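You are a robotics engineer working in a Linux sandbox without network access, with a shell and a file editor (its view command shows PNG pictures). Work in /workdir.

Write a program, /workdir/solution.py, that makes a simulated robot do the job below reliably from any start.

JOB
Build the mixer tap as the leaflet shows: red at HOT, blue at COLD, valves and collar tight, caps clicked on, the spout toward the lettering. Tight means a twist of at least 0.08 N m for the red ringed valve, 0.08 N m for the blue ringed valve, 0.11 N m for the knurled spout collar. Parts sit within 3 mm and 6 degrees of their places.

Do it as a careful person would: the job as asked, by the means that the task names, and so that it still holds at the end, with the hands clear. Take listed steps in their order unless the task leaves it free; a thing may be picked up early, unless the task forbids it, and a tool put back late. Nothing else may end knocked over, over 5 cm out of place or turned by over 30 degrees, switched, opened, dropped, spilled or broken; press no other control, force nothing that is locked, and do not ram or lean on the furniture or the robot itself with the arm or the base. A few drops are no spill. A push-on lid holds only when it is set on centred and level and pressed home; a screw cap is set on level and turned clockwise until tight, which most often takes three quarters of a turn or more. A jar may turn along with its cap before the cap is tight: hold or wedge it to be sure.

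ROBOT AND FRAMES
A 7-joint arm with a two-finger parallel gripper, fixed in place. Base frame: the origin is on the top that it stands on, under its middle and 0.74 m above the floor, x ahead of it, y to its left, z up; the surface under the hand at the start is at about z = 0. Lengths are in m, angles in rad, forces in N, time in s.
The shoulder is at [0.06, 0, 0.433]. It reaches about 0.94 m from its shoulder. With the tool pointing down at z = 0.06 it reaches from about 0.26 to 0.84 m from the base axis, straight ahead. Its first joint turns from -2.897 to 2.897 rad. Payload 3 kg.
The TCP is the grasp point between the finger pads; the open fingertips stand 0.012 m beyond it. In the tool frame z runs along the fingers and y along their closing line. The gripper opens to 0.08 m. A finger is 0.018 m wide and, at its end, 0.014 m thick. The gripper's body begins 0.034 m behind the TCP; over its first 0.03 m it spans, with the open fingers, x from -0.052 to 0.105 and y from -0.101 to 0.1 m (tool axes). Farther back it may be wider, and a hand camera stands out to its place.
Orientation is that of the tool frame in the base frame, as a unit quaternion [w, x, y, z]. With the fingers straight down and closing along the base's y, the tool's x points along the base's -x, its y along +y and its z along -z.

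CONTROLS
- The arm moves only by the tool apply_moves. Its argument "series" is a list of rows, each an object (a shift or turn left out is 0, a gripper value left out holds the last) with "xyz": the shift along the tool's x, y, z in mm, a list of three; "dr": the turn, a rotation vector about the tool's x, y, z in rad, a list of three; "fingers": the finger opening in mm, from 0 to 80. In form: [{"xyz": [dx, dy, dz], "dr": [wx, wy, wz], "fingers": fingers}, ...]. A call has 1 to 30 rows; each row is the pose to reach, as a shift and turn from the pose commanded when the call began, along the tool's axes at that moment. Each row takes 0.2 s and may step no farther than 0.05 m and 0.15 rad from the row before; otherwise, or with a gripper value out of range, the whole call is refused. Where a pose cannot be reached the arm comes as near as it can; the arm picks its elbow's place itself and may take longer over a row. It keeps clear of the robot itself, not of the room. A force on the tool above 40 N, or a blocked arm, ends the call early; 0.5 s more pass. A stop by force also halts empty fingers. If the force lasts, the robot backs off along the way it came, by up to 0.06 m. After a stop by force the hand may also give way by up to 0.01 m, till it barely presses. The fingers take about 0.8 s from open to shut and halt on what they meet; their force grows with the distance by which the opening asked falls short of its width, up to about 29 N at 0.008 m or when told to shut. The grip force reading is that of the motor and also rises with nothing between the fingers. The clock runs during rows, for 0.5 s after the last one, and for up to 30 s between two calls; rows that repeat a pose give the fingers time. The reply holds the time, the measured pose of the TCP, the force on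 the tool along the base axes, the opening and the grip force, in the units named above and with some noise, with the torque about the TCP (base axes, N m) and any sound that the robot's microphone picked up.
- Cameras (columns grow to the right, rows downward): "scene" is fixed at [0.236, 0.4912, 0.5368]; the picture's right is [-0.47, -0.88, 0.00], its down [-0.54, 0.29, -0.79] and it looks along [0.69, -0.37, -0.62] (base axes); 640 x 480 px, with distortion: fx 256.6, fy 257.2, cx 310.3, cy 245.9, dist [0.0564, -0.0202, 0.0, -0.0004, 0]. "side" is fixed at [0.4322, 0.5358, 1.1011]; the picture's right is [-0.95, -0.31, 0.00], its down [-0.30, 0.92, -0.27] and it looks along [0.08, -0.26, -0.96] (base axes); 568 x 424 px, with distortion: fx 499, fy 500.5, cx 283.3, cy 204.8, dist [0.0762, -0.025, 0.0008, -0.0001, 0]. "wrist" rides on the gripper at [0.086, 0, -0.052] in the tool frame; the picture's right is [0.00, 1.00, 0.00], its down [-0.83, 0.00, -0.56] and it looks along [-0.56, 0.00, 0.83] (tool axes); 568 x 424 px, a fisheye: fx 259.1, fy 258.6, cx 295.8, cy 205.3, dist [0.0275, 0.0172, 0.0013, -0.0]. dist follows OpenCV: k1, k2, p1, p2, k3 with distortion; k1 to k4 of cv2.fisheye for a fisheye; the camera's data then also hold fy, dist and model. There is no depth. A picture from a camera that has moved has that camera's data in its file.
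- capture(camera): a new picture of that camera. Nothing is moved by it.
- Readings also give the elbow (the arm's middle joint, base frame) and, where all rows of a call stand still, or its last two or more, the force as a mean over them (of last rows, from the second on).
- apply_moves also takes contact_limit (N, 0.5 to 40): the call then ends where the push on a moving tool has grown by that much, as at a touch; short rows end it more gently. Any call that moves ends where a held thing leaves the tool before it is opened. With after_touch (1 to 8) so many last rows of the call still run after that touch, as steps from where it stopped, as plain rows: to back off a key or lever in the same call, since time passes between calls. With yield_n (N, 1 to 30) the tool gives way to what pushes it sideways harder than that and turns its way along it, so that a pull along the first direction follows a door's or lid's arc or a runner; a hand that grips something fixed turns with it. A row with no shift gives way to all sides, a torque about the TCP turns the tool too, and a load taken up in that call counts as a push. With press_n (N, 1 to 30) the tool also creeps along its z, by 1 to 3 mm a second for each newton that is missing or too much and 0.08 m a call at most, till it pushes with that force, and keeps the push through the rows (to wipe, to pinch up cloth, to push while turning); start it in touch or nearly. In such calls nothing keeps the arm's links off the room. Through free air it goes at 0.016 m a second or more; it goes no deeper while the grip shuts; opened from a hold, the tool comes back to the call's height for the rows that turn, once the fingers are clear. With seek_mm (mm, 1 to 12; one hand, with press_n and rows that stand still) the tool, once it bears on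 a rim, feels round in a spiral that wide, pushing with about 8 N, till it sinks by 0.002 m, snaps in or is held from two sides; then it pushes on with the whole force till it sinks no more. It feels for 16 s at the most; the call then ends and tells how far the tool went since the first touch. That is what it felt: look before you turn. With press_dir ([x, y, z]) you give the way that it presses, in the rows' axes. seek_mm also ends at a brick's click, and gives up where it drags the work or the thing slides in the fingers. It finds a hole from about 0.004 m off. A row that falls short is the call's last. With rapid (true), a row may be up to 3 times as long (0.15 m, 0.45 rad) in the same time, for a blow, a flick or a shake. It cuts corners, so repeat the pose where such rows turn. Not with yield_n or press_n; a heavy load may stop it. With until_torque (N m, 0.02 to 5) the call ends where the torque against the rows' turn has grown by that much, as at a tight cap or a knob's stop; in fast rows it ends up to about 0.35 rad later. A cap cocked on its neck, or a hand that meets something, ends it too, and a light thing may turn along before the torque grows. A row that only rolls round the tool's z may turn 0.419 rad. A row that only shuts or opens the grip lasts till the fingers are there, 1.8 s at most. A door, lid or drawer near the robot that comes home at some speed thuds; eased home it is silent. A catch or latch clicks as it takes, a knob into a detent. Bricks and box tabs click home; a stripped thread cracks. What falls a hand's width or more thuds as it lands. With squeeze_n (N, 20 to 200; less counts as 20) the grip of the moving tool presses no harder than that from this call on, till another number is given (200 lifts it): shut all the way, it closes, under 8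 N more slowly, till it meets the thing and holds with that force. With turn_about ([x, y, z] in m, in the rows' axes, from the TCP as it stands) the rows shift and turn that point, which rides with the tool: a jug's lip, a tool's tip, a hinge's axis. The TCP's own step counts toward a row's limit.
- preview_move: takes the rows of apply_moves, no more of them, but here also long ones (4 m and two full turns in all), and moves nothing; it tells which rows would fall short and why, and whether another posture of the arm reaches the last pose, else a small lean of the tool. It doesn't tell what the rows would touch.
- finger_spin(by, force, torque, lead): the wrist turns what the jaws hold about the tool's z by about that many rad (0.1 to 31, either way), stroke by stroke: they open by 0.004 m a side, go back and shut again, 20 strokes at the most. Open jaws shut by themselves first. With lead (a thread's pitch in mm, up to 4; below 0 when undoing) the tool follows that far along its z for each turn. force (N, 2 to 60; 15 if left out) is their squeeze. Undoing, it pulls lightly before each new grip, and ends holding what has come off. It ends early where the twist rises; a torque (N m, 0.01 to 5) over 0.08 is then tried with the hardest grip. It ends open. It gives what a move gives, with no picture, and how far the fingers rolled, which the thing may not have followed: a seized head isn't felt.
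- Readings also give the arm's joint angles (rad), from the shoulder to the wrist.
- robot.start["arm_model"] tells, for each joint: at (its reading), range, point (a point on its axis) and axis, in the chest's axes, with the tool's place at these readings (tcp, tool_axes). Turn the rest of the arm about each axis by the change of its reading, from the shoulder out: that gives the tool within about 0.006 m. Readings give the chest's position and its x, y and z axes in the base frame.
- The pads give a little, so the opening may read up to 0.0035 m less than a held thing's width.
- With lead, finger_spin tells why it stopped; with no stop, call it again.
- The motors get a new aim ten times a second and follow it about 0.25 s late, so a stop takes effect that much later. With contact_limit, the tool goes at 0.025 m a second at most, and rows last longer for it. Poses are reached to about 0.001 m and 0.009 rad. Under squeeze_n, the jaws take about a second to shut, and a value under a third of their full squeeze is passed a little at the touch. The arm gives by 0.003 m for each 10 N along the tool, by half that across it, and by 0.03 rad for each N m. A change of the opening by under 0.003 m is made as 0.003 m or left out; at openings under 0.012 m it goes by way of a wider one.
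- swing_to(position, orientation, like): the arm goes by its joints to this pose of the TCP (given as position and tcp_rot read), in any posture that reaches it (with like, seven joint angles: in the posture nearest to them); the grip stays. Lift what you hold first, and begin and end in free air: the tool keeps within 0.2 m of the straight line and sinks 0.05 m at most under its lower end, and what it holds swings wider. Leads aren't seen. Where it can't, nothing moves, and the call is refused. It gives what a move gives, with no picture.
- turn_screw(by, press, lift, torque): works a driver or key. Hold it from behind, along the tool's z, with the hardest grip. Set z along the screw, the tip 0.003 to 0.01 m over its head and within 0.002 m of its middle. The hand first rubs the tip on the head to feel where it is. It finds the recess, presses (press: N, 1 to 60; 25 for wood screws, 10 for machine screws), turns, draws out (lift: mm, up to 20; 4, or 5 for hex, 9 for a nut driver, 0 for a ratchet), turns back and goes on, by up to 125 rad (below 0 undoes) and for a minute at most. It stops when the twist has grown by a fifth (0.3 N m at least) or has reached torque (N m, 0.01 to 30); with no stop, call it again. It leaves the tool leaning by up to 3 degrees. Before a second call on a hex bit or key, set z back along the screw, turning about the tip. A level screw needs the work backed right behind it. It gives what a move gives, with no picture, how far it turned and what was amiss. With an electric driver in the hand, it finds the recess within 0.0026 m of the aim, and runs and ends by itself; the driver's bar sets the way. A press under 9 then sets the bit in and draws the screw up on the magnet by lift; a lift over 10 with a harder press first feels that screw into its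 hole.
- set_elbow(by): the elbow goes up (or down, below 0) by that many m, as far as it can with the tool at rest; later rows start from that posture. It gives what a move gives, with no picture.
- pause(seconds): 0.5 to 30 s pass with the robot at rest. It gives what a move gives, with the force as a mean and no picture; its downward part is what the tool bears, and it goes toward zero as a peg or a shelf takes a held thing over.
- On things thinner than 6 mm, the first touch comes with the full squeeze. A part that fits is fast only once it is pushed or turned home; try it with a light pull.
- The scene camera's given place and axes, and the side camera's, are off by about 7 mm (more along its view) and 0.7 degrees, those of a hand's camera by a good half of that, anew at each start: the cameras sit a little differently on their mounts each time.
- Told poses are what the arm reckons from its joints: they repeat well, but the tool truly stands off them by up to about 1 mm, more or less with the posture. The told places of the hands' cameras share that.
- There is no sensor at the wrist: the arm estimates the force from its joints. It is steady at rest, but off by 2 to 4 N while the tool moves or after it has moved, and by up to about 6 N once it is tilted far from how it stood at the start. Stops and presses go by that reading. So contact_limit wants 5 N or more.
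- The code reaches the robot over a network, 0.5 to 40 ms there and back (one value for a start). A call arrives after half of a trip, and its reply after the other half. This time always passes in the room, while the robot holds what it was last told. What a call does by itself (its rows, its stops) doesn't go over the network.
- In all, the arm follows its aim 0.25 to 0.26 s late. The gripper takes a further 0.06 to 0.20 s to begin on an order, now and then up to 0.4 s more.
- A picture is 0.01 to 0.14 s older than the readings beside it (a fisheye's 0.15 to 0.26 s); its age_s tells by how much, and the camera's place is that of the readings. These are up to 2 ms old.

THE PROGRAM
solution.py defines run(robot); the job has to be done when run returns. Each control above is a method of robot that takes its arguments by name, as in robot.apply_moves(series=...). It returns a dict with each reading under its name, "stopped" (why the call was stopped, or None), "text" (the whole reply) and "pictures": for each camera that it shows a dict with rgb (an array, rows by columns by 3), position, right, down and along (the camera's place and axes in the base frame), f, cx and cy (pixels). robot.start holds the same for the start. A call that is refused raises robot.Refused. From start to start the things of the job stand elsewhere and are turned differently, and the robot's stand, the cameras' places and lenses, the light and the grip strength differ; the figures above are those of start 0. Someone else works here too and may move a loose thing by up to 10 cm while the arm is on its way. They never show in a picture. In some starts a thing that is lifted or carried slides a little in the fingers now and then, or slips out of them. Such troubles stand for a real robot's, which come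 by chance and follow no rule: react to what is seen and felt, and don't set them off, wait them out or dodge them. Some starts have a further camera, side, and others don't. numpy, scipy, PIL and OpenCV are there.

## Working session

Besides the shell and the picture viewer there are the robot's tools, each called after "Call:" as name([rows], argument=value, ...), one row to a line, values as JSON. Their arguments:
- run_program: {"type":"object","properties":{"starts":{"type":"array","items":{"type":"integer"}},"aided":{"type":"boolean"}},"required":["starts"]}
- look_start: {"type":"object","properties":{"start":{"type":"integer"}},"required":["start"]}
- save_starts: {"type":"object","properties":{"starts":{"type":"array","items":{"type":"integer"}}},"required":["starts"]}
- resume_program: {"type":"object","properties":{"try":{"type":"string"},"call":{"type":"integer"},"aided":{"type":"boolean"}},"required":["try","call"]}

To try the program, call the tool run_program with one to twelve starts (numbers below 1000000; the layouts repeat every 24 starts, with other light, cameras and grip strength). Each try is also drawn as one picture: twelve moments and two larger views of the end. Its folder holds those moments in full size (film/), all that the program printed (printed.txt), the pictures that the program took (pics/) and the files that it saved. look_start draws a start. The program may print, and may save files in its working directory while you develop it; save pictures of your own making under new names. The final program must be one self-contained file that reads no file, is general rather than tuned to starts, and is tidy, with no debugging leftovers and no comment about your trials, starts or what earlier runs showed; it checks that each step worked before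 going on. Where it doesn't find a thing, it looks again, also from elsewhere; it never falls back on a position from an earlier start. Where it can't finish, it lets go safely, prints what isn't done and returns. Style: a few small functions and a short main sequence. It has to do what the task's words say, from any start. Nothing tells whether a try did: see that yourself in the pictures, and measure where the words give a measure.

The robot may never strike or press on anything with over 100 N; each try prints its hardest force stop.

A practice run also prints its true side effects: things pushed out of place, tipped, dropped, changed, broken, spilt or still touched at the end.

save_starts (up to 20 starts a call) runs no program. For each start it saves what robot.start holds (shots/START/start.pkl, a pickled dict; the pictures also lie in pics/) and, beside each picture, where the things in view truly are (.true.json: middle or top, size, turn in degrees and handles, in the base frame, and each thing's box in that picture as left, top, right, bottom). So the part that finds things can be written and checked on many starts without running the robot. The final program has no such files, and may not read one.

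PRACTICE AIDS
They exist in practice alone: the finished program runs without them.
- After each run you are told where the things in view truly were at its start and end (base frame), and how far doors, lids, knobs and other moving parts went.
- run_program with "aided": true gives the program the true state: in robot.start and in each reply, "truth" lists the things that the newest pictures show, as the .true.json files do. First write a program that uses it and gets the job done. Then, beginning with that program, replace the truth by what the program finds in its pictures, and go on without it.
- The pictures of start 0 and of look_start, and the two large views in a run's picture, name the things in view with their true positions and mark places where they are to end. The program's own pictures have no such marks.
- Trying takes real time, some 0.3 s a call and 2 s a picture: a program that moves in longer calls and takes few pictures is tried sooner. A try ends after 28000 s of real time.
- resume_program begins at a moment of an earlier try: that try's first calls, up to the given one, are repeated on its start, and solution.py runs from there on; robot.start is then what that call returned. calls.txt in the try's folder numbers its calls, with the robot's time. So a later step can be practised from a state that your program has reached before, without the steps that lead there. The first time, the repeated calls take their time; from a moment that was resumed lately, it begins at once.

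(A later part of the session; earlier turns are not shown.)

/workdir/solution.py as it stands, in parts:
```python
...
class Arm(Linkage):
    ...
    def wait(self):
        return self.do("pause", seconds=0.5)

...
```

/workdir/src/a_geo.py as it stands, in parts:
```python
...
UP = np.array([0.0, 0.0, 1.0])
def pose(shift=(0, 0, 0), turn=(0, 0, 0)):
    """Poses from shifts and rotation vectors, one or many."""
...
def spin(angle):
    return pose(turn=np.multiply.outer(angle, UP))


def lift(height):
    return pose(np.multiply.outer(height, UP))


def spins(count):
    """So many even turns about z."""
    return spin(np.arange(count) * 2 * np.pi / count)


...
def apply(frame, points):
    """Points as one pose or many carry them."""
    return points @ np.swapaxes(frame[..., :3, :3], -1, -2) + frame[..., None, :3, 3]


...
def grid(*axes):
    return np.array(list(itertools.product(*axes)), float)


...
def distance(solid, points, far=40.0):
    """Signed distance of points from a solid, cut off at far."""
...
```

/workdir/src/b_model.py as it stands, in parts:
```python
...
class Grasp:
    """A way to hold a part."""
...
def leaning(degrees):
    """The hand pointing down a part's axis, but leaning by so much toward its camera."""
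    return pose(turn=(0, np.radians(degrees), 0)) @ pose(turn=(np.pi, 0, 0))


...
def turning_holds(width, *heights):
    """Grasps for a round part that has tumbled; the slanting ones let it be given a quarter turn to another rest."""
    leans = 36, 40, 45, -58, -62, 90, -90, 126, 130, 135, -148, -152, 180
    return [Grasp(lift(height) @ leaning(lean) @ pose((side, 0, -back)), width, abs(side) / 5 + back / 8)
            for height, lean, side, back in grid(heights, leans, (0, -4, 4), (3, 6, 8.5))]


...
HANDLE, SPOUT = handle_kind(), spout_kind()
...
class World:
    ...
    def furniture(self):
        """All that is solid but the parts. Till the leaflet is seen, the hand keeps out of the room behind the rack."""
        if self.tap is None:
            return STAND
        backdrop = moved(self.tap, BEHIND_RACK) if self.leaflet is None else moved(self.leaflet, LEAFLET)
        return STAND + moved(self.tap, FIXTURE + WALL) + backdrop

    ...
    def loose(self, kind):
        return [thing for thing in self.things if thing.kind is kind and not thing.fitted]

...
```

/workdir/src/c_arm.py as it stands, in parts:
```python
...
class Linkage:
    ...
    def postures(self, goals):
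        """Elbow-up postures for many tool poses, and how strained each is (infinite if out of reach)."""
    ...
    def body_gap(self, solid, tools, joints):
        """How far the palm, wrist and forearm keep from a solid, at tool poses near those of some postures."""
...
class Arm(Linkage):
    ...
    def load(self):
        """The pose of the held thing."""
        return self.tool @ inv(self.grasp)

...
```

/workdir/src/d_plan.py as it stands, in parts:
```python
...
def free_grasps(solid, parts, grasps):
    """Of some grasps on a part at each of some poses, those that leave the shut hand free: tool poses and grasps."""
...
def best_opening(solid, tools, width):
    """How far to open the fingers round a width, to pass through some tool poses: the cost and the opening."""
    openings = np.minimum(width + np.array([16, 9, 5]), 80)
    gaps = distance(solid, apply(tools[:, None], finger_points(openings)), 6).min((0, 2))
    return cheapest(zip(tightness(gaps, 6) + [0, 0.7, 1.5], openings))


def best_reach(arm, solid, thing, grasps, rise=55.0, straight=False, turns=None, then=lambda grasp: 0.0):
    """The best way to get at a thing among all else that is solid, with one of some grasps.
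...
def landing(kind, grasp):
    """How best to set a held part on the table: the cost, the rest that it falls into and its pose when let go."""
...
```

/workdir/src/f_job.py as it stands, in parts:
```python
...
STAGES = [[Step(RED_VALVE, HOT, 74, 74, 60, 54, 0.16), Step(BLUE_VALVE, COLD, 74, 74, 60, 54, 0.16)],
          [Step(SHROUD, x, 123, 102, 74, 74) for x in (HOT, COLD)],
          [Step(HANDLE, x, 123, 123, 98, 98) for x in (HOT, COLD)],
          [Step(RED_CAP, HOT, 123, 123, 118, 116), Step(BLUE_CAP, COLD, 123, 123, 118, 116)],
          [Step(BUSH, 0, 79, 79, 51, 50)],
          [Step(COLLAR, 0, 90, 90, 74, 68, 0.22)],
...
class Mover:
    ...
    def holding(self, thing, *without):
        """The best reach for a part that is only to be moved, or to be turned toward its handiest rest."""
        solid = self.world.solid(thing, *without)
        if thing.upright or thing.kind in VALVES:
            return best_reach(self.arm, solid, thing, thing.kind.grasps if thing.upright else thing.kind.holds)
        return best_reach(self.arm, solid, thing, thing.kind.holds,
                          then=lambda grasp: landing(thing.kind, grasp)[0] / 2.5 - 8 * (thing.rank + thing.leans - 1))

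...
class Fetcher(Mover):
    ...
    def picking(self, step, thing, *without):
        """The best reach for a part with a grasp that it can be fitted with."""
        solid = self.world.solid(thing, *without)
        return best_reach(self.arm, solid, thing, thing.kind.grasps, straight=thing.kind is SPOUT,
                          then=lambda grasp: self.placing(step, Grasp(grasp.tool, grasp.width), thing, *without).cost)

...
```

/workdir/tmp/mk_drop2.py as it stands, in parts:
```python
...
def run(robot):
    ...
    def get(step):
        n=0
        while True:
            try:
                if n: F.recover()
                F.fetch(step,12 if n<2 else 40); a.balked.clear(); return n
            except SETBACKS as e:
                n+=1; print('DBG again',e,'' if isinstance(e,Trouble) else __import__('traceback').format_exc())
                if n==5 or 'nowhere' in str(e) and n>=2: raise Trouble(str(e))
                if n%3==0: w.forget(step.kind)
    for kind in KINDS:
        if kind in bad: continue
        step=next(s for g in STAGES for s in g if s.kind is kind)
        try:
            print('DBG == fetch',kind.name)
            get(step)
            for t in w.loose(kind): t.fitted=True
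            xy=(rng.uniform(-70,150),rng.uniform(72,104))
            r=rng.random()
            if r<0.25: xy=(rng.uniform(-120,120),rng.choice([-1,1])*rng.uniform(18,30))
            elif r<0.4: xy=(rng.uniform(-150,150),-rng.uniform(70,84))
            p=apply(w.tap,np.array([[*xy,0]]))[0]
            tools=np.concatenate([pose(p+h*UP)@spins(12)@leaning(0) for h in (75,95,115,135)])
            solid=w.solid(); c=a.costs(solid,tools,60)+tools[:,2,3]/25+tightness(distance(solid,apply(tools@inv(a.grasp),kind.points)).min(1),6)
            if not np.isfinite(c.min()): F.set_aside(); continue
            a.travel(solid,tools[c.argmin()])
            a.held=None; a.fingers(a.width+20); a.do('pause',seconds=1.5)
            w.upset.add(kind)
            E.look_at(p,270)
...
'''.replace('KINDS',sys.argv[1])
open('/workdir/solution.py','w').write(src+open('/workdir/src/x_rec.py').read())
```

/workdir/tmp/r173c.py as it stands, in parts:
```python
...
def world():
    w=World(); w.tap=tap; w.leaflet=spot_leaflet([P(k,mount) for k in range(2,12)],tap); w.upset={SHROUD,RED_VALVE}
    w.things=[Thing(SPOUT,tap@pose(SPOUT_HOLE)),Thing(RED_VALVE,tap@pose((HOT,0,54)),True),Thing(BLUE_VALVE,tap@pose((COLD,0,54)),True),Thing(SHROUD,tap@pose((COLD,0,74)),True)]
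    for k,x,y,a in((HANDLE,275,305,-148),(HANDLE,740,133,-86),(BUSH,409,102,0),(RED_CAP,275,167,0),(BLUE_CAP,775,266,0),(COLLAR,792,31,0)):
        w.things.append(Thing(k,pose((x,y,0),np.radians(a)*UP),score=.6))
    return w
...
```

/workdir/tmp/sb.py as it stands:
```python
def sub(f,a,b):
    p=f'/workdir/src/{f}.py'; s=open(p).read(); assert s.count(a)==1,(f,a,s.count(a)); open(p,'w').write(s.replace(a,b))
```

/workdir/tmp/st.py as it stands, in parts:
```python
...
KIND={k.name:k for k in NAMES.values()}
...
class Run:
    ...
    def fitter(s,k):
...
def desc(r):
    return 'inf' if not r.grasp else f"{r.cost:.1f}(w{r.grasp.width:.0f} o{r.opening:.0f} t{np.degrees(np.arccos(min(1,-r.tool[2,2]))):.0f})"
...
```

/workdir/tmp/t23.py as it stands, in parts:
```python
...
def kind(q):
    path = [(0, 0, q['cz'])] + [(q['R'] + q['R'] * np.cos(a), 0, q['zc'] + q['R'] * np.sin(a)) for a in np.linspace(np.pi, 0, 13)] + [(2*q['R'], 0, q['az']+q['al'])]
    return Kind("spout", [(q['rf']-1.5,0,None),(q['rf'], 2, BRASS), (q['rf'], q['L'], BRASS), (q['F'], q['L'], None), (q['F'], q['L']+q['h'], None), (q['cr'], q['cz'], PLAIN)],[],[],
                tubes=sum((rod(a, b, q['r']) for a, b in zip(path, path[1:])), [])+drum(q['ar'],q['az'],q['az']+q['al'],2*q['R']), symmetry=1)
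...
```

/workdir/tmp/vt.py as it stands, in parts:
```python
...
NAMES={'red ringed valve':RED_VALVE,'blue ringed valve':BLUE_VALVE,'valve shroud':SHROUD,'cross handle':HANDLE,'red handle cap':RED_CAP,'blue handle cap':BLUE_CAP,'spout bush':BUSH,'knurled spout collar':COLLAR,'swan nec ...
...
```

```bash
cd /workdir; cp tmp/solution_070.py solution.py; for s in 2 14; do echo "=== $s"; sed 's/\[[0-9]*\]//g' runs/072_start$s/log.txt | awk '/== dropped/{p=1} p' | grep -E "dropped|leaning|again|plan|grip|slid|laid|search tops" | awk '!(/leaning/ && $0 ~ / 0\.[0-3][0-9]* | 0 None/)' | cut -c5-130 | head -75; done
```

```text
=== 2
== dropped handle 39 [529. 136.  45.] [[ 81. -42.  45.]]
search tops
leaning handle [529. 141.  43.] 0.48 (array([530., 137.,  45.]), 39)
plan 0.9 1.0
grip handle 43.7 29 cost 0.9 tilt 28 [ 0.8  0.8 -0.4  2.2 -1.2  0.2 -0.8]
again the fingers did not get round the handle 
plan 0.9 inf
grip handle 28.0 29 cost 0.9 tilt 0 [ 0.6  0.7 -0.2  2.3  0.6  0.2  0.6]
laid handle [474. 248.   9.] 0 0.6
plan 0.1 inf
grip handle 28.1 29 cost 0.1 tilt 0 [ 0.4  0.8  0.1  2.3 -0.5  0.1 -1.3]
== dropped handle 51 [661.  87.  21.] [[22. 86. 21.]]
search tops
leaning handle [665.  85.  24.] 0.55 (array([661.,  88.,  21.]), 51)
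plan inf inf
slide plan inf
again there is no room to grip the handle 
plan inf inf
slide plan inf
again there is no room to grip the handle 
plan inf inf
slide plan inf
again there is no room to grip the handle 
search tops
leaning handle [667.  92.  24.] 0.54 (array([661.,  87.,  21.]), 51)
plan inf inf
slide plan inf
again there is no room to grip the handle 
plan inf inf
slide plan inf
again there is no room to grip the handle 
plan 0.1 inf
grip shroud 38.4 40 cost 0.1 tilt 0 [ 0.4  0.9  0.2  2.1 -0.7  0.3 -2.8]
== dropped shroud 90 [410. 174.  20.] [[ 138. -153.   20.]]
plan inf 4.9
grip shroud 39.4 40 cost 4.9 tilt 45 [ 0.4  0.8 -0.2  2.2  1.1  1.   0.1]
laid shroud [474. 305.  16.] 12 0.1
plan 0.1 inf
grip shroud 39.5 40 cost 0.1 tilt 0 [ 0.7  0.8 -0.1  2.2  0.2  0.2 -0.6]
laid shroud [474. 305.  16.] 0 0.3
plan 0.1 inf
grip shroud 38.6 40 cost 0.1 tilt 0 [ 0.7  0.8 -0.1  2.2  0.2  0.2  0.9]
== dropped shroud 0 [626. 203.  62.] [[-35. -21.  62.]]
search tops
plan 0.5 inf
grip shroud 39.5 40 cost 0.5 tilt 0 [ 0.4  0.8 -0.   1.9  0.1  0.4 -0.5]
laid shroud [474. 305.  16.] 0 0.1
plan 0.3 inf
grip collar 41.2 42 cost 0.3 tilt 10 [ 0.   0.7  0.   2.7  0.3 -0.1 -0.2]
== dropped collar 90 [698. 120.  21.] [[-28.  89.  21.]]
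plan inf inf
slide plan 9.5
slid [17.8 18.  -1. ] [17.8 17.6  0. ]
plan inf 9.2
slide plan 8.6
grip collar 40.3 42 cost 9.2 tilt 0 [-0.   1.   0.2  1.6 -0.4  0.6 -2. ]
laid collar [363.  22.  21.] 90 -0.2
plan inf 1.3
grip collar 40.6 42 cost 1.3 tilt 50 [ 0.5  0.8 -0.3  2.2  0.4  1.  -0.3]
laid collar [361.  22.  16.] 8 0.0
plan 0.6 inf
grip collar 40.6 42 cost 0.6 tilt 10 [ 0.3  0.7 -0.   2.6  0.9  0.  -0.8]
laid collar [361.  22.  16.] 0 0.4
plan 0.4 inf
grip collar 41.6 42 cost 0.4 tilt 10 [ 0.3  0.7 -0.1  2.7  0.4 -0.1 -0.9]
== dropped collar 90 [125.  56.  21.] [[ 423. -270.   21.]]
search tops
search tops
again the collar is nowhere to be seen 
search tops
plan inf inf
slide plan inf
again there is no room to grip the collar 
search tops
search tops
=== 14
== dropped handle 136 [272. 493.  20.] [[-10.  88.  20.]]
search tops
leaning handle [275. 492.  24.] 0.53 (array([274., 492.,  20.]), 42)
plan inf inf
slide plan 6.0
slid [32.4 31.6 -7.9] [32.2 31.8  0. ]
search tops
leaning handle [296. 509.  24.] 0.45 (array([280., 499.,  21.]), 47)
plan inf inf
slide plan inf
again there is no room to grip the handle 
plan inf inf
slide plan inf
again there is no room to grip the handle 
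plan inf inf
slide plan 5.2
slid [ 8.7  8.6 -4.7] [8.5 8.6 0. ]
search tops
leaning handle [283. 503.  24.] 0.48 (array([286., 504.,  21.]), 57)
plan inf inf
slide plan inf
again there is no room to grip the handle 
search tops
leaning handle [282. 502.  24.] 0.49 (array([286., 503.,  19.]), 62)
plan inf inf
slide plan inf
again there is no room to grip the handle 
plan inf inf
slide plan inf
again there is no room to grip the handle 
plan 0.1 inf
grip shroud 39.2 40 cost 0.1 tilt 0 [ 0.7  0.7  0.   2.6  0.1 -0.2 -0.9]
== dropped shroud 180 [470. 428.  12.] [[ 85. -97.  12.]]
plan inf 1.7
grip shroud 39.4 40 cost 1.7 tilt 28 [ 0.3  1.   0.4  1.8  0.3  0.5 -2.1]
laid shroud [570. 376.  20.] 98 0.9
plan inf 1.8
grip shroud 39.4 40 cost 1.8 tilt 50 [0.3 1.2 0.1 1.4 0.8 1.1 0.7]
laid shroud [567. 379.  16.] 12 0.1
plan 0.1 inf
grip shroud 38.4 40 cost 0.1 tilt 0 [ 0.5  1.   0.2  1.7 -0.3  0.5 -1. ]
laid shroud [368. 182.  16.] 0 0.1
plan 0.1 inf
grip shroud 39.5 40 cost 0.1 tilt 0 [ 0.5  0.7  0.1  2.6  0.2 -0.2  0. ]
== dropped shroud 68 [258. 484.  26.] [[-26.  92.  26.]]
search tops
plan inf 11.5
slide plan 11.3
grip shroud 55.5 40 cost 11.5 tilt 15 [ 1.5  0.8 -0.4  2.   0.6  0.7  1.6]
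again the fingers did not get round the shroud 
plan inf inf
slide plan 10.6
slid [-0.1 -0.   6.3] [31.8 31.6  0. ]
again the fingertips did not come down on the shroud 
search tops
leaning shroud [274. 494.  24.] 0.43 (array([257., 481.,  26.]), 69)
plan inf inf
slide plan 20.0
slid [ 8.   8.7 -3.3] [8.4 8.5 0. ]
plan inf inf
slide plan inf
again there is no room to grip the shroud 
plan inf inf
slide plan 20.0
slid [-3.9 -4.4  4.2] [-11.4  -4.8   0. ]
search tops
leaning shroud [266. 493.  24.] 0.42 (array([265., 489.,  26.]), 26)
plan inf inf
again the red valve is not where it was 
plan inf 12.2
slide plan 10.4
slid [31.9 32.3  3. ] [31.8 31.8  0. ]
plan inf inf
grip red valve 43.0 38.2 cost 10.9 tilt 15 [ 1.4  0.8 -0.1  2.2  1.2  0.4  0.7]
again the fingers did not get round the red valve 
```

```bash
cd /workdir; f(){ sed 's/\[[0-9]*\]//g' runs/072_start$1/log.txt | awk '/== dropped/{p=1} /== fetch/{p=0} p' | grep -E "dropped|leaning|again|plan|grip|slid|laid|event" | awk '!(/leaning/ && $0 ~ / 0\.[0-3][0-9]* | 0 None/)' | grep -v "slide plan" | cut -c5-75 ; }; f 4 | head -62; echo ==== 7; f 7 | awk '/dropped handle 109/{p=1} p' | head -14; echo === 11; f 11 | head -16; grep -o "\[[0-9]*\]DBG leaning handle.*" runs/072_start2/log.txt | grep " 0\.5" | head -3;  grep -o "\[[0-9]*\]DBG leaning handle.*" runs/072_start14/log.txt | grep " 0\.[45]" | head -5
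```

```text
== dropped handle 78 [556. 319.  22.] [[-44.  98.  22.]]
leaning handle [557. 320.  24.] 0.42 (array([555., 320.,  22.]), 79)
leaning handle [559. 320.  24.] 0.41 (array([555., 320.,  22.]), 79)
again the handle is nowhere to be seen 
leaning handle [557. 320.  24.] 0.43 (array([555., 319.,  22.]), 78)
plan inf inf
again there is no room to grip the handle 
plan inf inf
grip red valve 68.4 69 cost 3.0 tilt 0 [ 0.5  1.   0.2  1.8 -0.3  0.4 -
laid red valve [513.  27.  11.] 90 0.1
plan inf inf
slid [-70.5   0.4  -6.8] [-70.   0.   0.]
leaning handle [550. 309.  24.] 0.51 (array([541., 312.,  16.]), 36)
plan 3.9 3.5
grip handle 23.9 29 cost 3.9 tilt 11 [ 0.8  0.9 -0.2  2.   1.   0.3  1.
laid handle [359.  22.   9.] 0 0.4
== dropped handle 36 [727. 310.  16.] [[127.  90.  16.]]
leaning handle [710. 307.  24.] 0.44 (array([726., 311.,  15.]), 35)
plan 2.5 2.2
grip handle 23.9 29 cost 2.5 tilt 11 [ 0.6  1.2 -0.2  1.3  0.6  0.6  1.
laid handle [359.  22.   9.] 0 0.5
== dropped handle 129 [718. 306.  20.] [[118.  86.  20.]]
leaning handle [719. 310.  24.] 0.51 (array([718., 307.,  20.]), 51)
plan inf inf
slid [-98.5   0.5  -4.1] [-100.    -0.2    0. ]
leaning handle [676. 305.  24.] 0.48 (array([693., 307.,  20.]), 51)
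plan inf inf
again there is no room to grip the handle 
plan inf inf
again there is no room to grip the handle 
plan inf inf
slid [-43.6   0.1  -6.4] [-45.   -0.2   0. ]
plan inf inf
slid [-9.5 -3.6 -2.3] [-10.7  -5.6   0. ]
leaning handle [645. 303.  24.] 0.48 (array([646., 307.,  20.]), 54)
plan inf inf
slid [-10.4  -0.3  -6.6] [-13.2   0.6   0. ]
leaning handle [639. 309.  24.] 0.49 (array([638., 306.,  20.]), 54)
plan inf inf
slid [ 1.6  0.  -5.9] [-0.2  0.1  0. ]
leaning handle [636. 305.  24.] 0.47 (array([638., 306.,  21.]), 54)
plan inf inf
slid [ 0.8 -0.2 -5.2] [-0.2  0.4  0. ]
leaning handle [640. 303.  24.] 0.51 (array([637., 306.,  20.]), 54)
plan inf inf
slid [-24.5  -0.9  -7.9] [-25.3   0.    0. ]
again there is no room to grip the handle 
leaning handle [617. 310.  24.] 0.52 (array([619., 311.,  17.]), 36)
plan 3.3 3.1
grip handle 29.4 29 cost 3.3 tilt 18 [ 0.7  1.1 -0.2  1.5 -0.1  0.7 -0.
laid handle [359.  22.   9.] 4 0.3
== dropped handle 165 [607. 309.  38.] [[ 7. 88. 38.]]
again the handle is nowhere to be seen 
leaning handle [597. 313.  24.] 0.58 (array([607., 310.,  38.]), 13)
plan 4.6 4.5
grip handle 23.9 29 cost 4.6 tilt 25 [ 0.6  1.   0.   1.4 -0.3  1.  -0.
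laid handle [359.  22.   9.] 1 0.7
== dropped shroud 90 [380. -66.  20.] [[-218. -288.   20.]]
plan inf 3.4
again the arm did not get where it was sent 
plan inf 1.7
grip shroud 38.5 40 cost 1.7 tilt 50 [-0.7  0.8  0.2  2.3  0.5  0.9  0.
==== 7
== dropped handle 109 [565. -17.  38.] [[113.  91.  38.]]
leaning handle [561. -22.  24.] 0.52 (array([565., -17.,  38.]), 71)
plan inf inf
again there is no room to grip the handle 
plan inf inf
again there is no room to grip the handle 
plan inf inf
slid [49.4 50.1 -1.6] [49.5 49.5  0. ]
leaning handle [565. -14.  24.] 0.47 (array([568., -19.,  37.]), 64)
plan inf inf
slid [48.2 50.4  0.1] [49.5 49.5  0. ]
leaning handle [570. -11.  24.] 0.46 (array([571., -18.,  32.]), 24)
plan inf inf
again the handle is not where it was 
=== 11
== dropped handle 48 [406. 194.  21.] [[105.  85.  21.]]
leaning handle [409. 193.  24.] 0.56 (array([407., 193.,  21.]), 48)
plan inf inf
again there is no room to grip the handle 
plan inf inf
again there is no room to grip the handle 
plan inf inf
slid [ 0.5 44.2 -6.4] [ 0.  44.9  0. ]
plan inf inf
grip blue valve 37.1 38.2 cost 6.2 tilt 15 [ 0.8  0.9 -0.2  2.   0.4  0
event apply_moves call 235 544.0 None stopped in row 22: the held thing
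again the blue valve slipped out of the fingers 
leaning handle [409. 230.  24.] 0.51 (array([408., 232.,  20.]), 54)
plan inf inf
slid [ 1.  24.1 -6. ] [ 0.3 25.3  0. ]
plan inf inf
[78]DBG leaning handle [665.  85.  24.] 0.55 (array([661.,  88.,  21.]), 51)
[115]DBG leaning handle [667.  92.  24.] 0.54 (array([661.,  87.,  21.]), 51)
[41]DBG leaning handle [275. 492.  24.] 0.53 (array([274., 492.,  20.]), 42)
[77]DBG leaning handle [296. 509.  24.] 0.45 (array([280., 499.,  21.]), 47)
[109]DBG leaning handle [283. 503.  24.] 0.48 (array([286., 504.,  21.]), 57)
[138]DBG leaning handle [282. 502.  24.] 0.49 (array([286., 503.,  19.]), 62)
```

```bash
cd /workdir/tmp; cat > hc.py <<'E'
from st import *
def cases():
    out=[]
    for s in (2,4,7,11,14,15):
        R=Run(f'072_start{s}'); txt=open(R.dir+'/log.txt').read(); last=None
        for m in re.finditer(r'\[(\d+)\]DBG found (handle|shroud|collar)',txt):
            pass
        for m in re.finditer(r'\[(\d+)\][^\[]*DBG found (handle|shroud|collar)[^\[]*DBG plan (\S+) (\S+)',txt):
            k=int(m.group(1)); F=R.fitter(k); K=KIND[m.group(2)]
            for t in F.world.loose(K):
                if t.leans and (last is None or norm(t.middle-last)>6): out.append((s,k,F,t,m.group(3),m.group(4))); last=t.middle
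    return out
if __name__=='__main__':
  for s,k,F,t,a,b in cases():
    loc=inv(F.world.tap)@t.pose
    step=next(x for g in STAGES for x in g if x.kind is t.kind)
    h=F.holding(t); p=F.picking(step,t)
    solid=F.world.solid(t)
    n=len(free_grasps(solid,t.pose@spins(t.kind.symmetry),t.kind.holds)[0])
    up=pose(np.outer([0,5,14,25,38,55],UP)); load=distance(solid,apply(up,t.points),1).min(1)
    print(s,k,t.kind.name,apply(loc,t.kind.height/2*UP[None])[0].round(),'axis',loc[:3,2].round(2),'knobs',np.sort(apply(loc,spins(4)[:,:3,0]*24+9*UP)[:,2]).round(),'was',a,b,'now',desc(p),desc(h),n,load.round(1))
E
python3 hc.py
```

```text
(no output)
```

```bash
cd /workdir/tmp; grep -n -A3 "DBG leaning handle .* 0.55" ../runs/072_start2/log.txt | cut -c1-170 | head; python3 - <<'E'
from st import *
R=Run('072_start2'); print(len(R.log), [ (k,[(t[0],round(float(t[1][2,2]),2)) for t in R.log[k]['state']['things'] if t[0]=='handle']) for k in range(77,84) if R.log[k]['state']])
E
```

```text
68:[73][74][75][76][77][78]DBG leaning handle [665.  85.  24.] 0.55 (array([661.,  88.,  21.]), 51)
69-[79][80]DBG found handle 0.59 [661.  88.  21.] 0
70-DBG plan inf inf
71-DBG slide plan inf
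365 [(77, [('handle', 1.0)]), (78, [('handle', 1.0)]), (79, [('handle', 1.0), ('handle', 0.63)]), (80, [('handle', 1.0), ('handle', 0.63)]), (81, [('handle', 1.0), ('handle', 0.64)]), (82, [('handle', 1.0), ('handle', 0.63)]), (83, [('handle', 1.0), ('handle', 0.63)])]
```

```bash
cd /workdir/tmp; python3 - <<'E'
s=open('hc.py').read()
s=s.replace(r"r'\[(\d+)\][^\[]*DBG found (handle|shroud|collar)[^\[]*DBG plan (\S+) (\S+)'", r"r'\[(\d+)\]DBG found (handle|shroud|collar).*\nDBG plan (\S+) (\S+)'")
open('hc.py','w').write(s)
E
python3 hc.py
```

```text
2 46 handle [ 79. -42.  44.] axis [ 0.01 -0.61  0.79] knobs [33. 36. 53. 56.] was 0.9 1.0 now 1.1(w29 o45 t28) 1.0(w29 o45 t28) 26 [-1.2  0.4  0.4  1.   1.   1. ]
2 80 handle [21. 86. 22.] axis [-0.61  0.48  0.63] knobs [ 7. 11. 33. 37.] was inf inf now inf inf 0 [-0.7 -0.7 -0.7 -0.7  1.   1. ]
4 106 handle [-44.  99.  24.] axis [ 0.03 -0.98  0.18] knobs [ 7.  8. 40. 42.] was inf inf now inf inf 4 [0.2 0.7 1.  1.  1.  1. ]
4 142 handle [-58.  90.  16.] axis [-0.02 -0.57  0.82] knobs [ 6.  8. 25. 27.] was 3.9 3.5 now 4.2(w29 o45 t10) 3.9(w29 o45 t10) 14 [-1.4 -1.4 -0.5  0.8  1.   1. ]
4 175 handle [127.  91.  17.] axis [ 0.   -0.59  0.81] knobs [ 6.  7. 26. 27.] was 2.5 2.2 now 2.3(w29 o45 t11) 2.1(w29 o45 t11) 15 [-1.2 -1.2  0.3  1.   1.   1. ]
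4 207 handle [118.  87.  20.] axis [0.22 0.75 0.63] knobs [ 7.  7. 33. 34.] was inf inf now inf inf 1 [1. 1. 1. 1. 1. 1.]
4 236 handle [93. 87. 22.] axis [-0.42  0.64  0.64] knobs [ 7. 12. 32. 38.] was inf inf now inf inf 0 [-0.4 -0.4 -0.4 -0.4  1.   1. ]
4 244 handle [52. 86. 19.] axis [-0.34  0.67  0.66] knobs [ 5.  7. 31. 33.] was inf inf now inf inf 0 [-1.1  0.5  0.6  0.6  1.   1. ]
4 299 handle [38. 85. 21.] axis [-0.29  0.76  0.58] knobs [ 6.  8. 34. 35.] was inf inf now inf inf 1 [0.1 0.8 1.  1.  1.  1. ]
4 379 handle [19. 91. 17.] axis [-0.    0.58  0.81] knobs [ 6.  7. 26. 27.] was 3.3 3.1 now 2.9(w29 o45 t18) 3.0(w29 o45 t11) 12 [-0.8 -0.8 -0.8 -0.8  1.   1. ]
4 480 handle [ 7. 90. 40.] axis [-0.14 -0.21  0.97] knobs [35. 36. 43. 44.] was 4.6 4.5 now 4.5(w29 o38 t26) 4.4(w29 o38 t26) 133 [1. 1. 1. 1. 1. 1.]
7 43 handle [108.  81.  27.] axis [0.01 0.88 0.47] knobs [ 6. 26. 27. 48.] was inf 3.7 now inf 3.5(w57 o73 t1) 48 [0.6 1.  1.  1.  1.  1. ]
7 81 handle [109.  90.  17.] axis [-0.01 -0.58  0.81] knobs [ 6.  8. 25. 28.] was 4.4 4.1 now 5.5(w29 o45 t6) 5.1(w29 o45 t6) 14 [-1.5 -1.5 -1.5 -0.1  1.   1. ]
7 115 handle [ 4. 91. 17.] axis [-0.01 -0.6   0.8 ] knobs [ 6.  9. 26. 29.] was 4.0 3.7 now 3.1(w29 o45 t6) 2.8(w29 o45 t6) 14 [-1.8 -1.8 -0.4  1.   1.   1. ]
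7 175 handle [112.  91.  39.] axis [0.89 0.32 0.32] knobs [16. 36. 41. 61.] was inf inf now inf 11.8(w57 o73 t12) 13 [0.2 1.  1.  1.  1.  1. ]
7 233 handle [107.  97.  31.] axis [ 0.55 -0.06  0.83] knobs [20. 24. 38. 42.] was inf inf now inf inf 26 [-4.4 -4.4 -3.2  1.   1.   1. ]
7 259 handle [108.  95.  38.] axis [0.69 0.11 0.71] knobs [22. 34. 43. 55.] was inf inf now inf inf 21 [0.2 0.2 0.2 1.  1.  1. ]
7 341 handle [91. 95. 37.] axis [-0.41 -0.45  0.79] knobs [23. 31. 42. 50.] was inf inf now inf inf 22 [0.1 1.  1.  1.  1.  1. ]
7 375 handle [88. 94. 22.] axis [-0.42 -0.89  0.18] knobs [ 3.  8. 36. 41.] was inf inf now inf inf 0 [0. 1. 1. 1. 1. 1.]
11 47 handle [107.  86.  21.] axis [-0.4   0.62  0.67] knobs [ 7. 11. 32. 36.] was inf inf now inf inf 0 [-0.5 -0.5 -0.5 -0.5  1.   1. ]
11 54 handle [63. 87. 21.] axis [-0.28  0.63  0.73] knobs [ 8. 12. 31. 35.] was inf inf now inf inf 0 [-1.8 -1.8 -1.8 -1.4  1.   1. ]
11 84 handle [43. 87. 20.] axis [-0.16  0.82  0.56] knobs [ 6.  7. 34. 35.] was inf inf now inf inf 1 [1. 1. 1. 1. 1. 1.]
14 43 handle [-9. 87. 20.] axis [-0.22  0.65  0.73] knobs [ 6. 10. 29. 33.] was inf inf now inf inf 0 [-2.  -0.6 -0.5 -0.5  1.   1. ]
14 79 handle [ 1. 86. 20.] axis [0.52 0.47 0.72] knobs [ 6. 10. 29. 34.] was inf inf now inf inf 0 [-1.4 -1.4 -1.4 -1.4  1.   1. ]
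14 111 handle [ 7. 87. 22.] axis [0.6  0.61 0.52] knobs [ 7.  8. 36. 37.] was inf inf now inf inf 0 [-0.9 -0.9 -0.9 -0.9  1.   1. ]
14 271 shroud [-23.  88.  28.] axis [-0.93  0.03  0.37] knobs [ 4. 26. 27. 49.] was inf inf now inf inf 0 [-2.3 -1.7  0.3  1.   1.   1. ]
14 349 shroud [-16.  89.  22.] axis [-0.44  0.11  0.89] knobs [ 9. 19. 20. 30.] was inf inf now inf inf 0 [-2.5 -2.5 -1.7  1.   1.   1. ]
15 38 handle [-59.  91.  16.] axis [-0.03 -0.57  0.82] knobs [ 7.  7. 26. 26.] was 1.9 1.8 now 2.0(w29 o45 t10) 1.9(w29 o45 t10) 15 [-0.5 -0.5 -0.5  0.8  1.   1. ]
15 68 handle [18. 90. 16.] axis [ 0.   -0.58  0.82] knobs [ 5.  7. 24. 27.] was 3.3 3.1 now 3.6(w29 o45 t5) 3.4(w29 o45 t5) 12 [-1.6 -1.6 -1.6 -0.2  1.   1. ]
15 138 handle [-31.  92.  39.] axis [-0.16 -0.22  0.96] knobs [33. 35. 42. 45.] was 1.9 inf now 4.6(w29 o38 t26) 4.5(w29 o38 t26) 96 [0.9 1.  1.  1.  1.  1. ]
15 169 handle [30. 91. 17.] axis [ 0.02 -0.59  0.8 ] knobs [ 6.  8. 27. 28.] was 3.0 2.9 now 3.1(w29 o45 t5) 3.0(w29 o45 t5) 14 [-1.6 -1.6 -0.6  0.9  1.   1. ]
```

```bash
cd /workdir/tmp; cat > e4.py <<'E'
from sb import sub
sub('b_model','''def handle_kind():
''','''def handle_holds():
    """Grasps for a handle that leans in a narrow place: across two neighbouring knobs, or on a single one."""
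    pairs = [Grasp(spin(np.pi / 4) @ pose((17, 0, 9)) @ leaning(lean) @ spin(turn) @ pose((side, 0, depth - 12)), 44,
                   3 - depth / 3 + abs(side) / 4)
             for lean, turn, side, depth in grid((20, 36, 50, 65, 78), (0, np.pi), (0, -4, 4), (3.5, 6))]
    singles = [Grasp(pose((24.5, 0, 9), (roll, 0, 0)) @ leaning(lean) @ spin(turn) @ lift(depth - 12), 10,
                     5 - depth / 3)
               for roll, lean, turn, depth in grid((0, -0.6, 0.6, -1, 1), (15, 35, 55, 75), (0, np.pi), (3.5, 6))]
    return turning_holds(57, 9) + pairs + singles


def handle_kind():
''')
sub('b_model','grasps + turning_holds(57, 9),','grasps + handle_holds(),')
E
python3 e4.py; time python3 hc.py | grep "was inf inf" | sed 's/axis.*knobs/k/' | cut -c1-110
```

```text
2 80 handle [21. 86. 22.] k [ 7. 11. 33. 37.] was inf inf now inf 6.9(w10 o26 t23) 16 [-0.7 -0.7 -0.7 -0.7  1.
4 106 handle [-44.  99.  24.] k [ 7.  8. 40. 42.] was inf inf now inf 5.3(w44 o60 t15) 112 [0.2 0.7 1.  1.  1.
4 207 handle [118.  87.  20.] k [ 7.  7. 33. 34.] was inf inf now inf inf 55 [1. 1. 1. 1. 1. 1.]
4 236 handle [93. 87. 22.] k [ 7. 12. 32. 38.] was inf inf now inf inf 42 [-0.4 -0.4 -0.4 -0.4  1.   1. ]
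4 244 handle [52. 86. 19.] k [ 5.  7. 31. 33.] was inf inf now inf inf 16 [-1.1  0.5  0.6  0.6  1.   1. ]
4 299 handle [38. 85. 21.] k [ 6.  8. 34. 35.] was inf inf now inf 6.1(w44 o60 t5) 51 [0.1 0.8 1.  1.  1.  1. 
7 175 handle [112.  91.  39.] k [16. 36. 41. 61.] was inf inf now inf 11.8(w57 o73 t12) 86 [0.2 1.  1.  1.  1.
7 233 handle [107.  97.  31.] k [20. 24. 38. 42.] was inf inf now inf 9.0(w10 o19 t18) 77 [-4.4 -4.4 -3.2  1. 
7 259 handle [108.  95.  38.] k [22. 34. 43. 55.] was inf inf now inf 5.7(w10 o26 t13) 99 [0.2 0.2 0.2 1.  1. 
7 341 handle [91. 95. 37.] k [23. 31. 42. 50.] was inf inf now inf inf 77 [0.1 1.  1.  1.  1.  1. ]
7 375 handle [88. 94. 22.] k [ 3.  8. 36. 41.] was inf inf now inf inf 49 [0. 1. 1. 1. 1. 1.]
11 47 handle [107.  86.  21.] k [ 7. 11. 32. 36.] was inf inf now inf inf 51 [-0.5 -0.5 -0.5 -0.5  1.   1. ]
11 54 handle [63. 87. 21.] k [ 8. 12. 31. 35.] was inf inf now inf inf 42 [-1.8 -1.8 -1.8 -1.4  1.   1. ]
11 84 handle [43. 87. 20.] k [ 6.  7. 34. 35.] was inf inf now inf 4.0(w44 o60 t6) 83 [1. 1. 1. 1. 1. 1.]
14 43 handle [-9. 87. 20.] k [ 6. 10. 29. 33.] was inf inf now inf 3.9(w44 o60 t10) 28 [-2.  -0.6 -0.5 -0.5  1
14 79 handle [ 1. 86. 20.] k [ 6. 10. 29. 34.] was inf inf now inf inf 4 [-1.4 -1.4 -1.4 -1.4  1.   1. ]
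14 111 handle [ 7. 87. 22.] k [ 7.  8. 36. 37.] was inf inf now inf 9.5(w10 o19 t25) 42 [-0.9 -0.9 -0.9 -0.9  
14 271 shroud [-23.  88.  28.] k [ 4. 26. 27. 49.] was inf inf now inf inf 0 [-2.3 -1.7  0.3  1.   1.   1. ]
14 349 shroud [-16.  89.  22.] k [ 9. 19. 20. 30.] was inf inf now inf inf 0 [-2.5 -2.5 -1.7  1.   1.   1. ]
real	0m5.590s
user	0m6.811s
sys	0m0.234s
```

```bash
cd /workdir/tmp; cat > hc2.py <<'E'
from hc import *
H=HANDLE.holds
L={g:landing(HANDLE,g)[0] for g in H}
for w in (29,57,44,10): print(w,sum(g.width==w for g in H),sum(g.width==w and np.isfinite(L[g]) for g in H))
for s,k,F,t,a,b in cases():
    if t.kind is HANDLE and not F.holding(t).grasp:
        solid=F.world.solid(t); A=F.arm
        tools,gs=free_grasps(solid,t.pose@spins(4),H)
        j,c=A.postures(tools); bg=A.body_gap(solid+t.solid,tools,j)
        fix=F.world.furniture(); bg2=A.body_gap(fix+t.solid,tools,j)
        op=np.array([best_opening(solid,x[None],g.width)[0] for x,g in zip(tools,gs)])
        l=np.array([L[g] for g in gs]); ok=np.isfinite(c)
        print(s,k,len(tools),'reach',ok.sum(),'body',(ok&(bg>.4)).sum(),'body(no parts)',(ok&(bg2>.4)).sum(),'open',(ok&(bg>.4)&np.isfinite(op)).sum(),'land',(ok&(bg>.4)&np.isfinite(op)&np.isfinite(l)).sum(), 'noland',desc(best_reach(A,solid,t,H)),'straight',desc(best_reach(A,solid,t,H,straight=True)))
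E
python3 hc2.py
```

```text
29 16 16
57 128 42
44 60 36
10 80 18
4 207 55 reach 35 body 8 body(no parts) 21 open 5 land 0 noland 3.7(w44 o60 t1) straight 3.7(w44 o60 t1)
4 236 42 reach 37 body 4 body(no parts) 27 open 3 land 0 noland 4.0(w10 o26 t5) straight 4.0(w10 o26 t5)
4 244 16 reach 15 body 3 body(no parts) 9 open 1 land 0 noland 8.9(w10 o26 t2) straight 8.9(w10 o26 t2)
7 341 77 reach 59 body 1 body(no parts) 34 open 0 land 0 noland inf straight inf
7 375 49 reach 20 body 0 body(no parts) 0 open 0 land 0 noland inf straight inf
11 47 51 reach 40 body 5 body(no parts) 35 open 4 land 0 noland 4.6(w10 o26 t3) straight 4.6(w10 o26 t3)
11 54 42 reach 34 body 2 body(no parts) 34 open 2 land 0 noland 7.2(w10 o26 t5) straight 7.2(w10 o26 t5)
14 79 4 reach 3 body 3 body(no parts) 3 open 2 land 0 noland 8.1(w10 o19 t5) straight 8.1(w10 o19 t5)
```

```bash
cd /workdir/tmp; cat > e5.py <<'E'
from sb import sub
sub('d_plan','''    options = []
    for (rank, tilt), error in itertools.product(enumerate(kind.tilts), (0, -4, 4, -8, 8, -12, 12)):
''','''    options, errors = [], (0, -4, 4, -8, 8, -12, 12) + (22, 34) * (kind is HANDLE)
    for (rank, tilt), error in itertools.product(enumerate(kind.tilts), errors):
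''')
E
python3 e5.py; python3 hc.py | grep "was inf inf" | sed 's/axis.*knobs/k/; s/\] was inf inf now/]/' | cut -c1-85; python3 hc2.py; cd ..; f(){ sed 's/\[[0-9]*\]//g' runs/072_start$1/log.txt | awk '/== dropped/{p=1} /== fetch/{p=0} p' | grep -E "dropped|leaning|again|plan|grip|slid|laid|event" | awk '!(/leaning/ && $0 ~ / 0\.[0-3][0-9]* | 0 None/)' | grep -v "slide plan" | cut -c5-75 ; }; f 4 | awk '/dropped shroud 90.* 19/{p=1} p' | head -32
```

```text
2 80 handle [21. 86. 22.] k [ 7. 11. 33. 37.] inf 6.3(w10 o26 t4) 16 [-0.7 -0.7 -0.7 
4 106 handle [-44.  99.  24.] k [ 7.  8. 40. 42.] inf 5.1(w44 o60 t30) 112 [0.2 0.7 1
4 207 handle [118.  87.  20.] k [ 7.  7. 33. 34.] inf 5.9(w44 o60 t1) 55 [1. 1. 1. 1.
4 236 handle [93. 87. 22.] k [ 7. 12. 32. 38.] inf 6.2(w10 o26 t5) 42 [-0.4 -0.4 -0.4
4 244 handle [52. 86. 19.] k [ 5.  7. 31. 33.] inf 11.1(w10 o26 t2) 16 [-1.1  0.5  0.
4 299 handle [38. 85. 21.] k [ 6.  8. 34. 35.] inf 6.1(w44 o60 t5) 51 [0.1 0.8 1.  1.
7 175 handle [112.  91.  39.] k [16. 36. 41. 61.] inf 6.6(w10 o26 t6) 86 [0.2 1.  1. 
7 233 handle [107.  97.  31.] k [20. 24. 38. 42.] inf 8.9(w10 o15 t18) 77 [-4.4 -4.4 
7 259 handle [108.  95.  38.] k [22. 34. 43. 55.] inf 5.5(w10 o26 t18) 99 [0.2 0.2 0.
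7 341 handle [91. 95. 37.] k [23. 31. 42. 50.] inf inf 77 [0.1 1.  1.  1.  1.  1. ]
7 375 handle [88. 94. 22.] k [ 3.  8. 36. 41.] inf inf 49 [0. 1. 1. 1. 1. 1.]
11 47 handle [107.  86.  21.] k [ 7. 11. 32. 36.] inf 6.8(w10 o26 t3) 51 [-0.5 -0.5 -
11 54 handle [63. 87. 21.] k [ 8. 12. 31. 35.] inf 9.4(w10 o26 t5) 42 [-1.8 -1.8 -1.8
11 84 handle [43. 87. 20.] k [ 6.  7. 34. 35.] inf 4.0(w44 o60 t6) 83 [1. 1. 1. 1. 1.
14 43 handle [-9. 87. 20.] k [ 6. 10. 29. 33.] inf 3.9(w44 o60 t10) 28 [-2.  -0.6 -0.
14 79 handle [ 1. 86. 20.] k [ 6. 10. 29. 34.] inf 10.3(w10 o19 t5) 4 [-1.4 -1.4 -1.4
14 111 handle [ 7. 87. 22.] k [ 7.  8. 36. 37.] inf 9.5(w10 o19 t25) 42 [-0.9 -0.9 -0
14 271 shroud [-23.  88.  28.] k [ 4. 26. 27. 49.] inf inf 0 [-2.3 -1.7  0.3  1.   1.
14 349 shroud [-16.  89.  22.] k [ 9. 19. 20. 30.] inf inf 0 [-2.5 -2.5 -1.7  1.   1.
29 16 16
57 128 65
44 60 54
10 80 72
7 341 77 reach 59 body 1 body(no parts) 34 open 0 land 0 noland inf straight inf
7 375 49 reach 20 body 0 body(no parts) 0 open 0 land 0 noland inf straight inf
== dropped shroud 90 [703. 303.  19.] [[103.  83.  19.]]
plan inf 12.9
again there is no room to grip the shroud 
plan inf 12.9
again there is no room to grip the shroud 
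plan inf 13.0
slid [-68.9  -0.4  -0.9] [-70.   0.   0.]
plan inf 12.6
slid [-100.1    0.9   -0.5] [-100.    0.    0.]
plan inf 11.4
slid [-99.9  -0.1  -0.9] [-100.    0.    0.]
plan inf 11.1
slid [-100.4    0.3   -0.7] [-100.    0.    0.]
plan inf 9.5
grip shroud 38.5 40 cost 9.5 tilt 0 [ 0.5  1.   0.   1.6 -0.   0.5 -1.1
laid shroud [322. 139.  20.] 90 -0.1
plan inf 2.1
grip shroud 39.5 40 cost 2.1 tilt 31 [ 1.6  0.9 -0.5  2.7  0.3  0.1  1.
laid shroud [319. 142.  16.] 8 0.5
again there is no room to grip the shroud 
plan 0.2 inf
grip shroud 38.5 40 cost 0.2 tilt 0 [ 0.8  0.7 -0.2  2.6 -0.7 -0.2 -1.6
laid shroud [319. 142.  16.] 0 -0.2
== dropped collar 63 [602. 310.  24.] [[ 2. 89. 24.]]
plan inf 12.6
again there is no room to grip the collar 
plan inf 12.3
again the collar is not where it was 
plan inf 12.7
grip collar 41.6 42 cost 12.7 tilt 15 [ 0.7  1.  -0.2  1.6  0.4  0.8  1
laid collar [799.  18.  21.] 90 -0.4
plan inf 1.1
```

```bash
cd /workdir/tmp; python3 - <<'E'
from sb import sub
sub('f_job','''        if thing.kind in VALVES and abs(thing.pose[2, 2]) > 0.1:
''','''        if thing.kind in VALVES and abs(thing.pose[2, 2]) > 0.1 or thing.leans and cost < 20:
''')
E
python3 - <<'E'
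from st import *
import collections
names={v.name:k for k,v in NAMES.items()}; T=[];Fa=[]
for s in (2,4,7,11,14,15):
    R=Run(f'072_start{s}'); txt=open(R.dir+'/log.txt').read()
    for m in re.finditer(r'\[(\d+)\]DBG leaning (\w+) \[.*?\] (\S+) \(array\(\[(.*?)\]',txt):
        k=int(m.group(1)); c=np.array([float(x) for x in m.group(4).split(',')])
        d=min([norm(np.array(t['centre'])*1000-c) for t in R.log[k]['truth'] if t['name']==names[m.group(2)]],default=999)
        (T if d<7 else Fa).append((float(m.group(3)),m.group(2)[0],s,round(d)))
print('true',len(T),sorted(x[0] for x in T)); print('false',len(Fa),sorted(Fa)[::-1][:14])
E
python3 mk_drop2.py "[HANDLE,HANDLE,HANDLE]"; python3 - <<'E'
s=open('/workdir/solution.py').read()
s=s.replace("if r<0.25:","if r<0.0:").replace("elif r<0.4:","elif r<0.0:").replace("xy=(rng.uniform(-70,150),rng.uniform(72,104))","xy=(rng.uniform(-60,130),rng.uniform(72,86))").replace("if n==5 or 'nowhere' in str(e) and n>=2","if n==4 or 'nowhere' in str(e)").replace("for kind in [HANDLE,HANDLE,HANDLE]:","for kind in [HANDLE,HANDLE,HANDLE]:\n        if a.wait()['clock']>900: break")
open('/workdir/solution.py','w').write(s)
E
python3 -m py_compile ../solution.py
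```

```text
true 43 [0.36, 0.38, 0.4, 0.41, 0.41, 0.42, 0.42, 0.43, 0.43, 0.44, 0.45, 0.46, 0.47, 0.47, 0.48, 0.48, 0.48, 0.48, 0.48, 0.48, 0.48, 0.49, 0.49, 0.5, 0.5, 0.51, 0.51, 0.51, 0.51, 0.51, 0.52, 0.52, 0.52, 0.52, 0.53, 0.54, 0.54, 0.55, 0.56, 0.56, 0.58, 0.58, 0.58]
false 64 [(0.38, 's', 14, 8), (0.33, 'c', 2, 570), (0.31, 's', 14, 42), (0.31, 'h', 2, 114), (0.3, 'h', 4, 154), (0.29, 'h', 14, 27), (0.29, 'h', 7, 144), (0.29, 'h', 7, 9), (0.29, 'h', 4, 164), (0.29, 'h', 4, 163), (0.29, 'h', 2, 220), (0.29, 'c', 2, 407), (0.28, 's', 14, 134), (0.28, 'c', 4, 170)]
```

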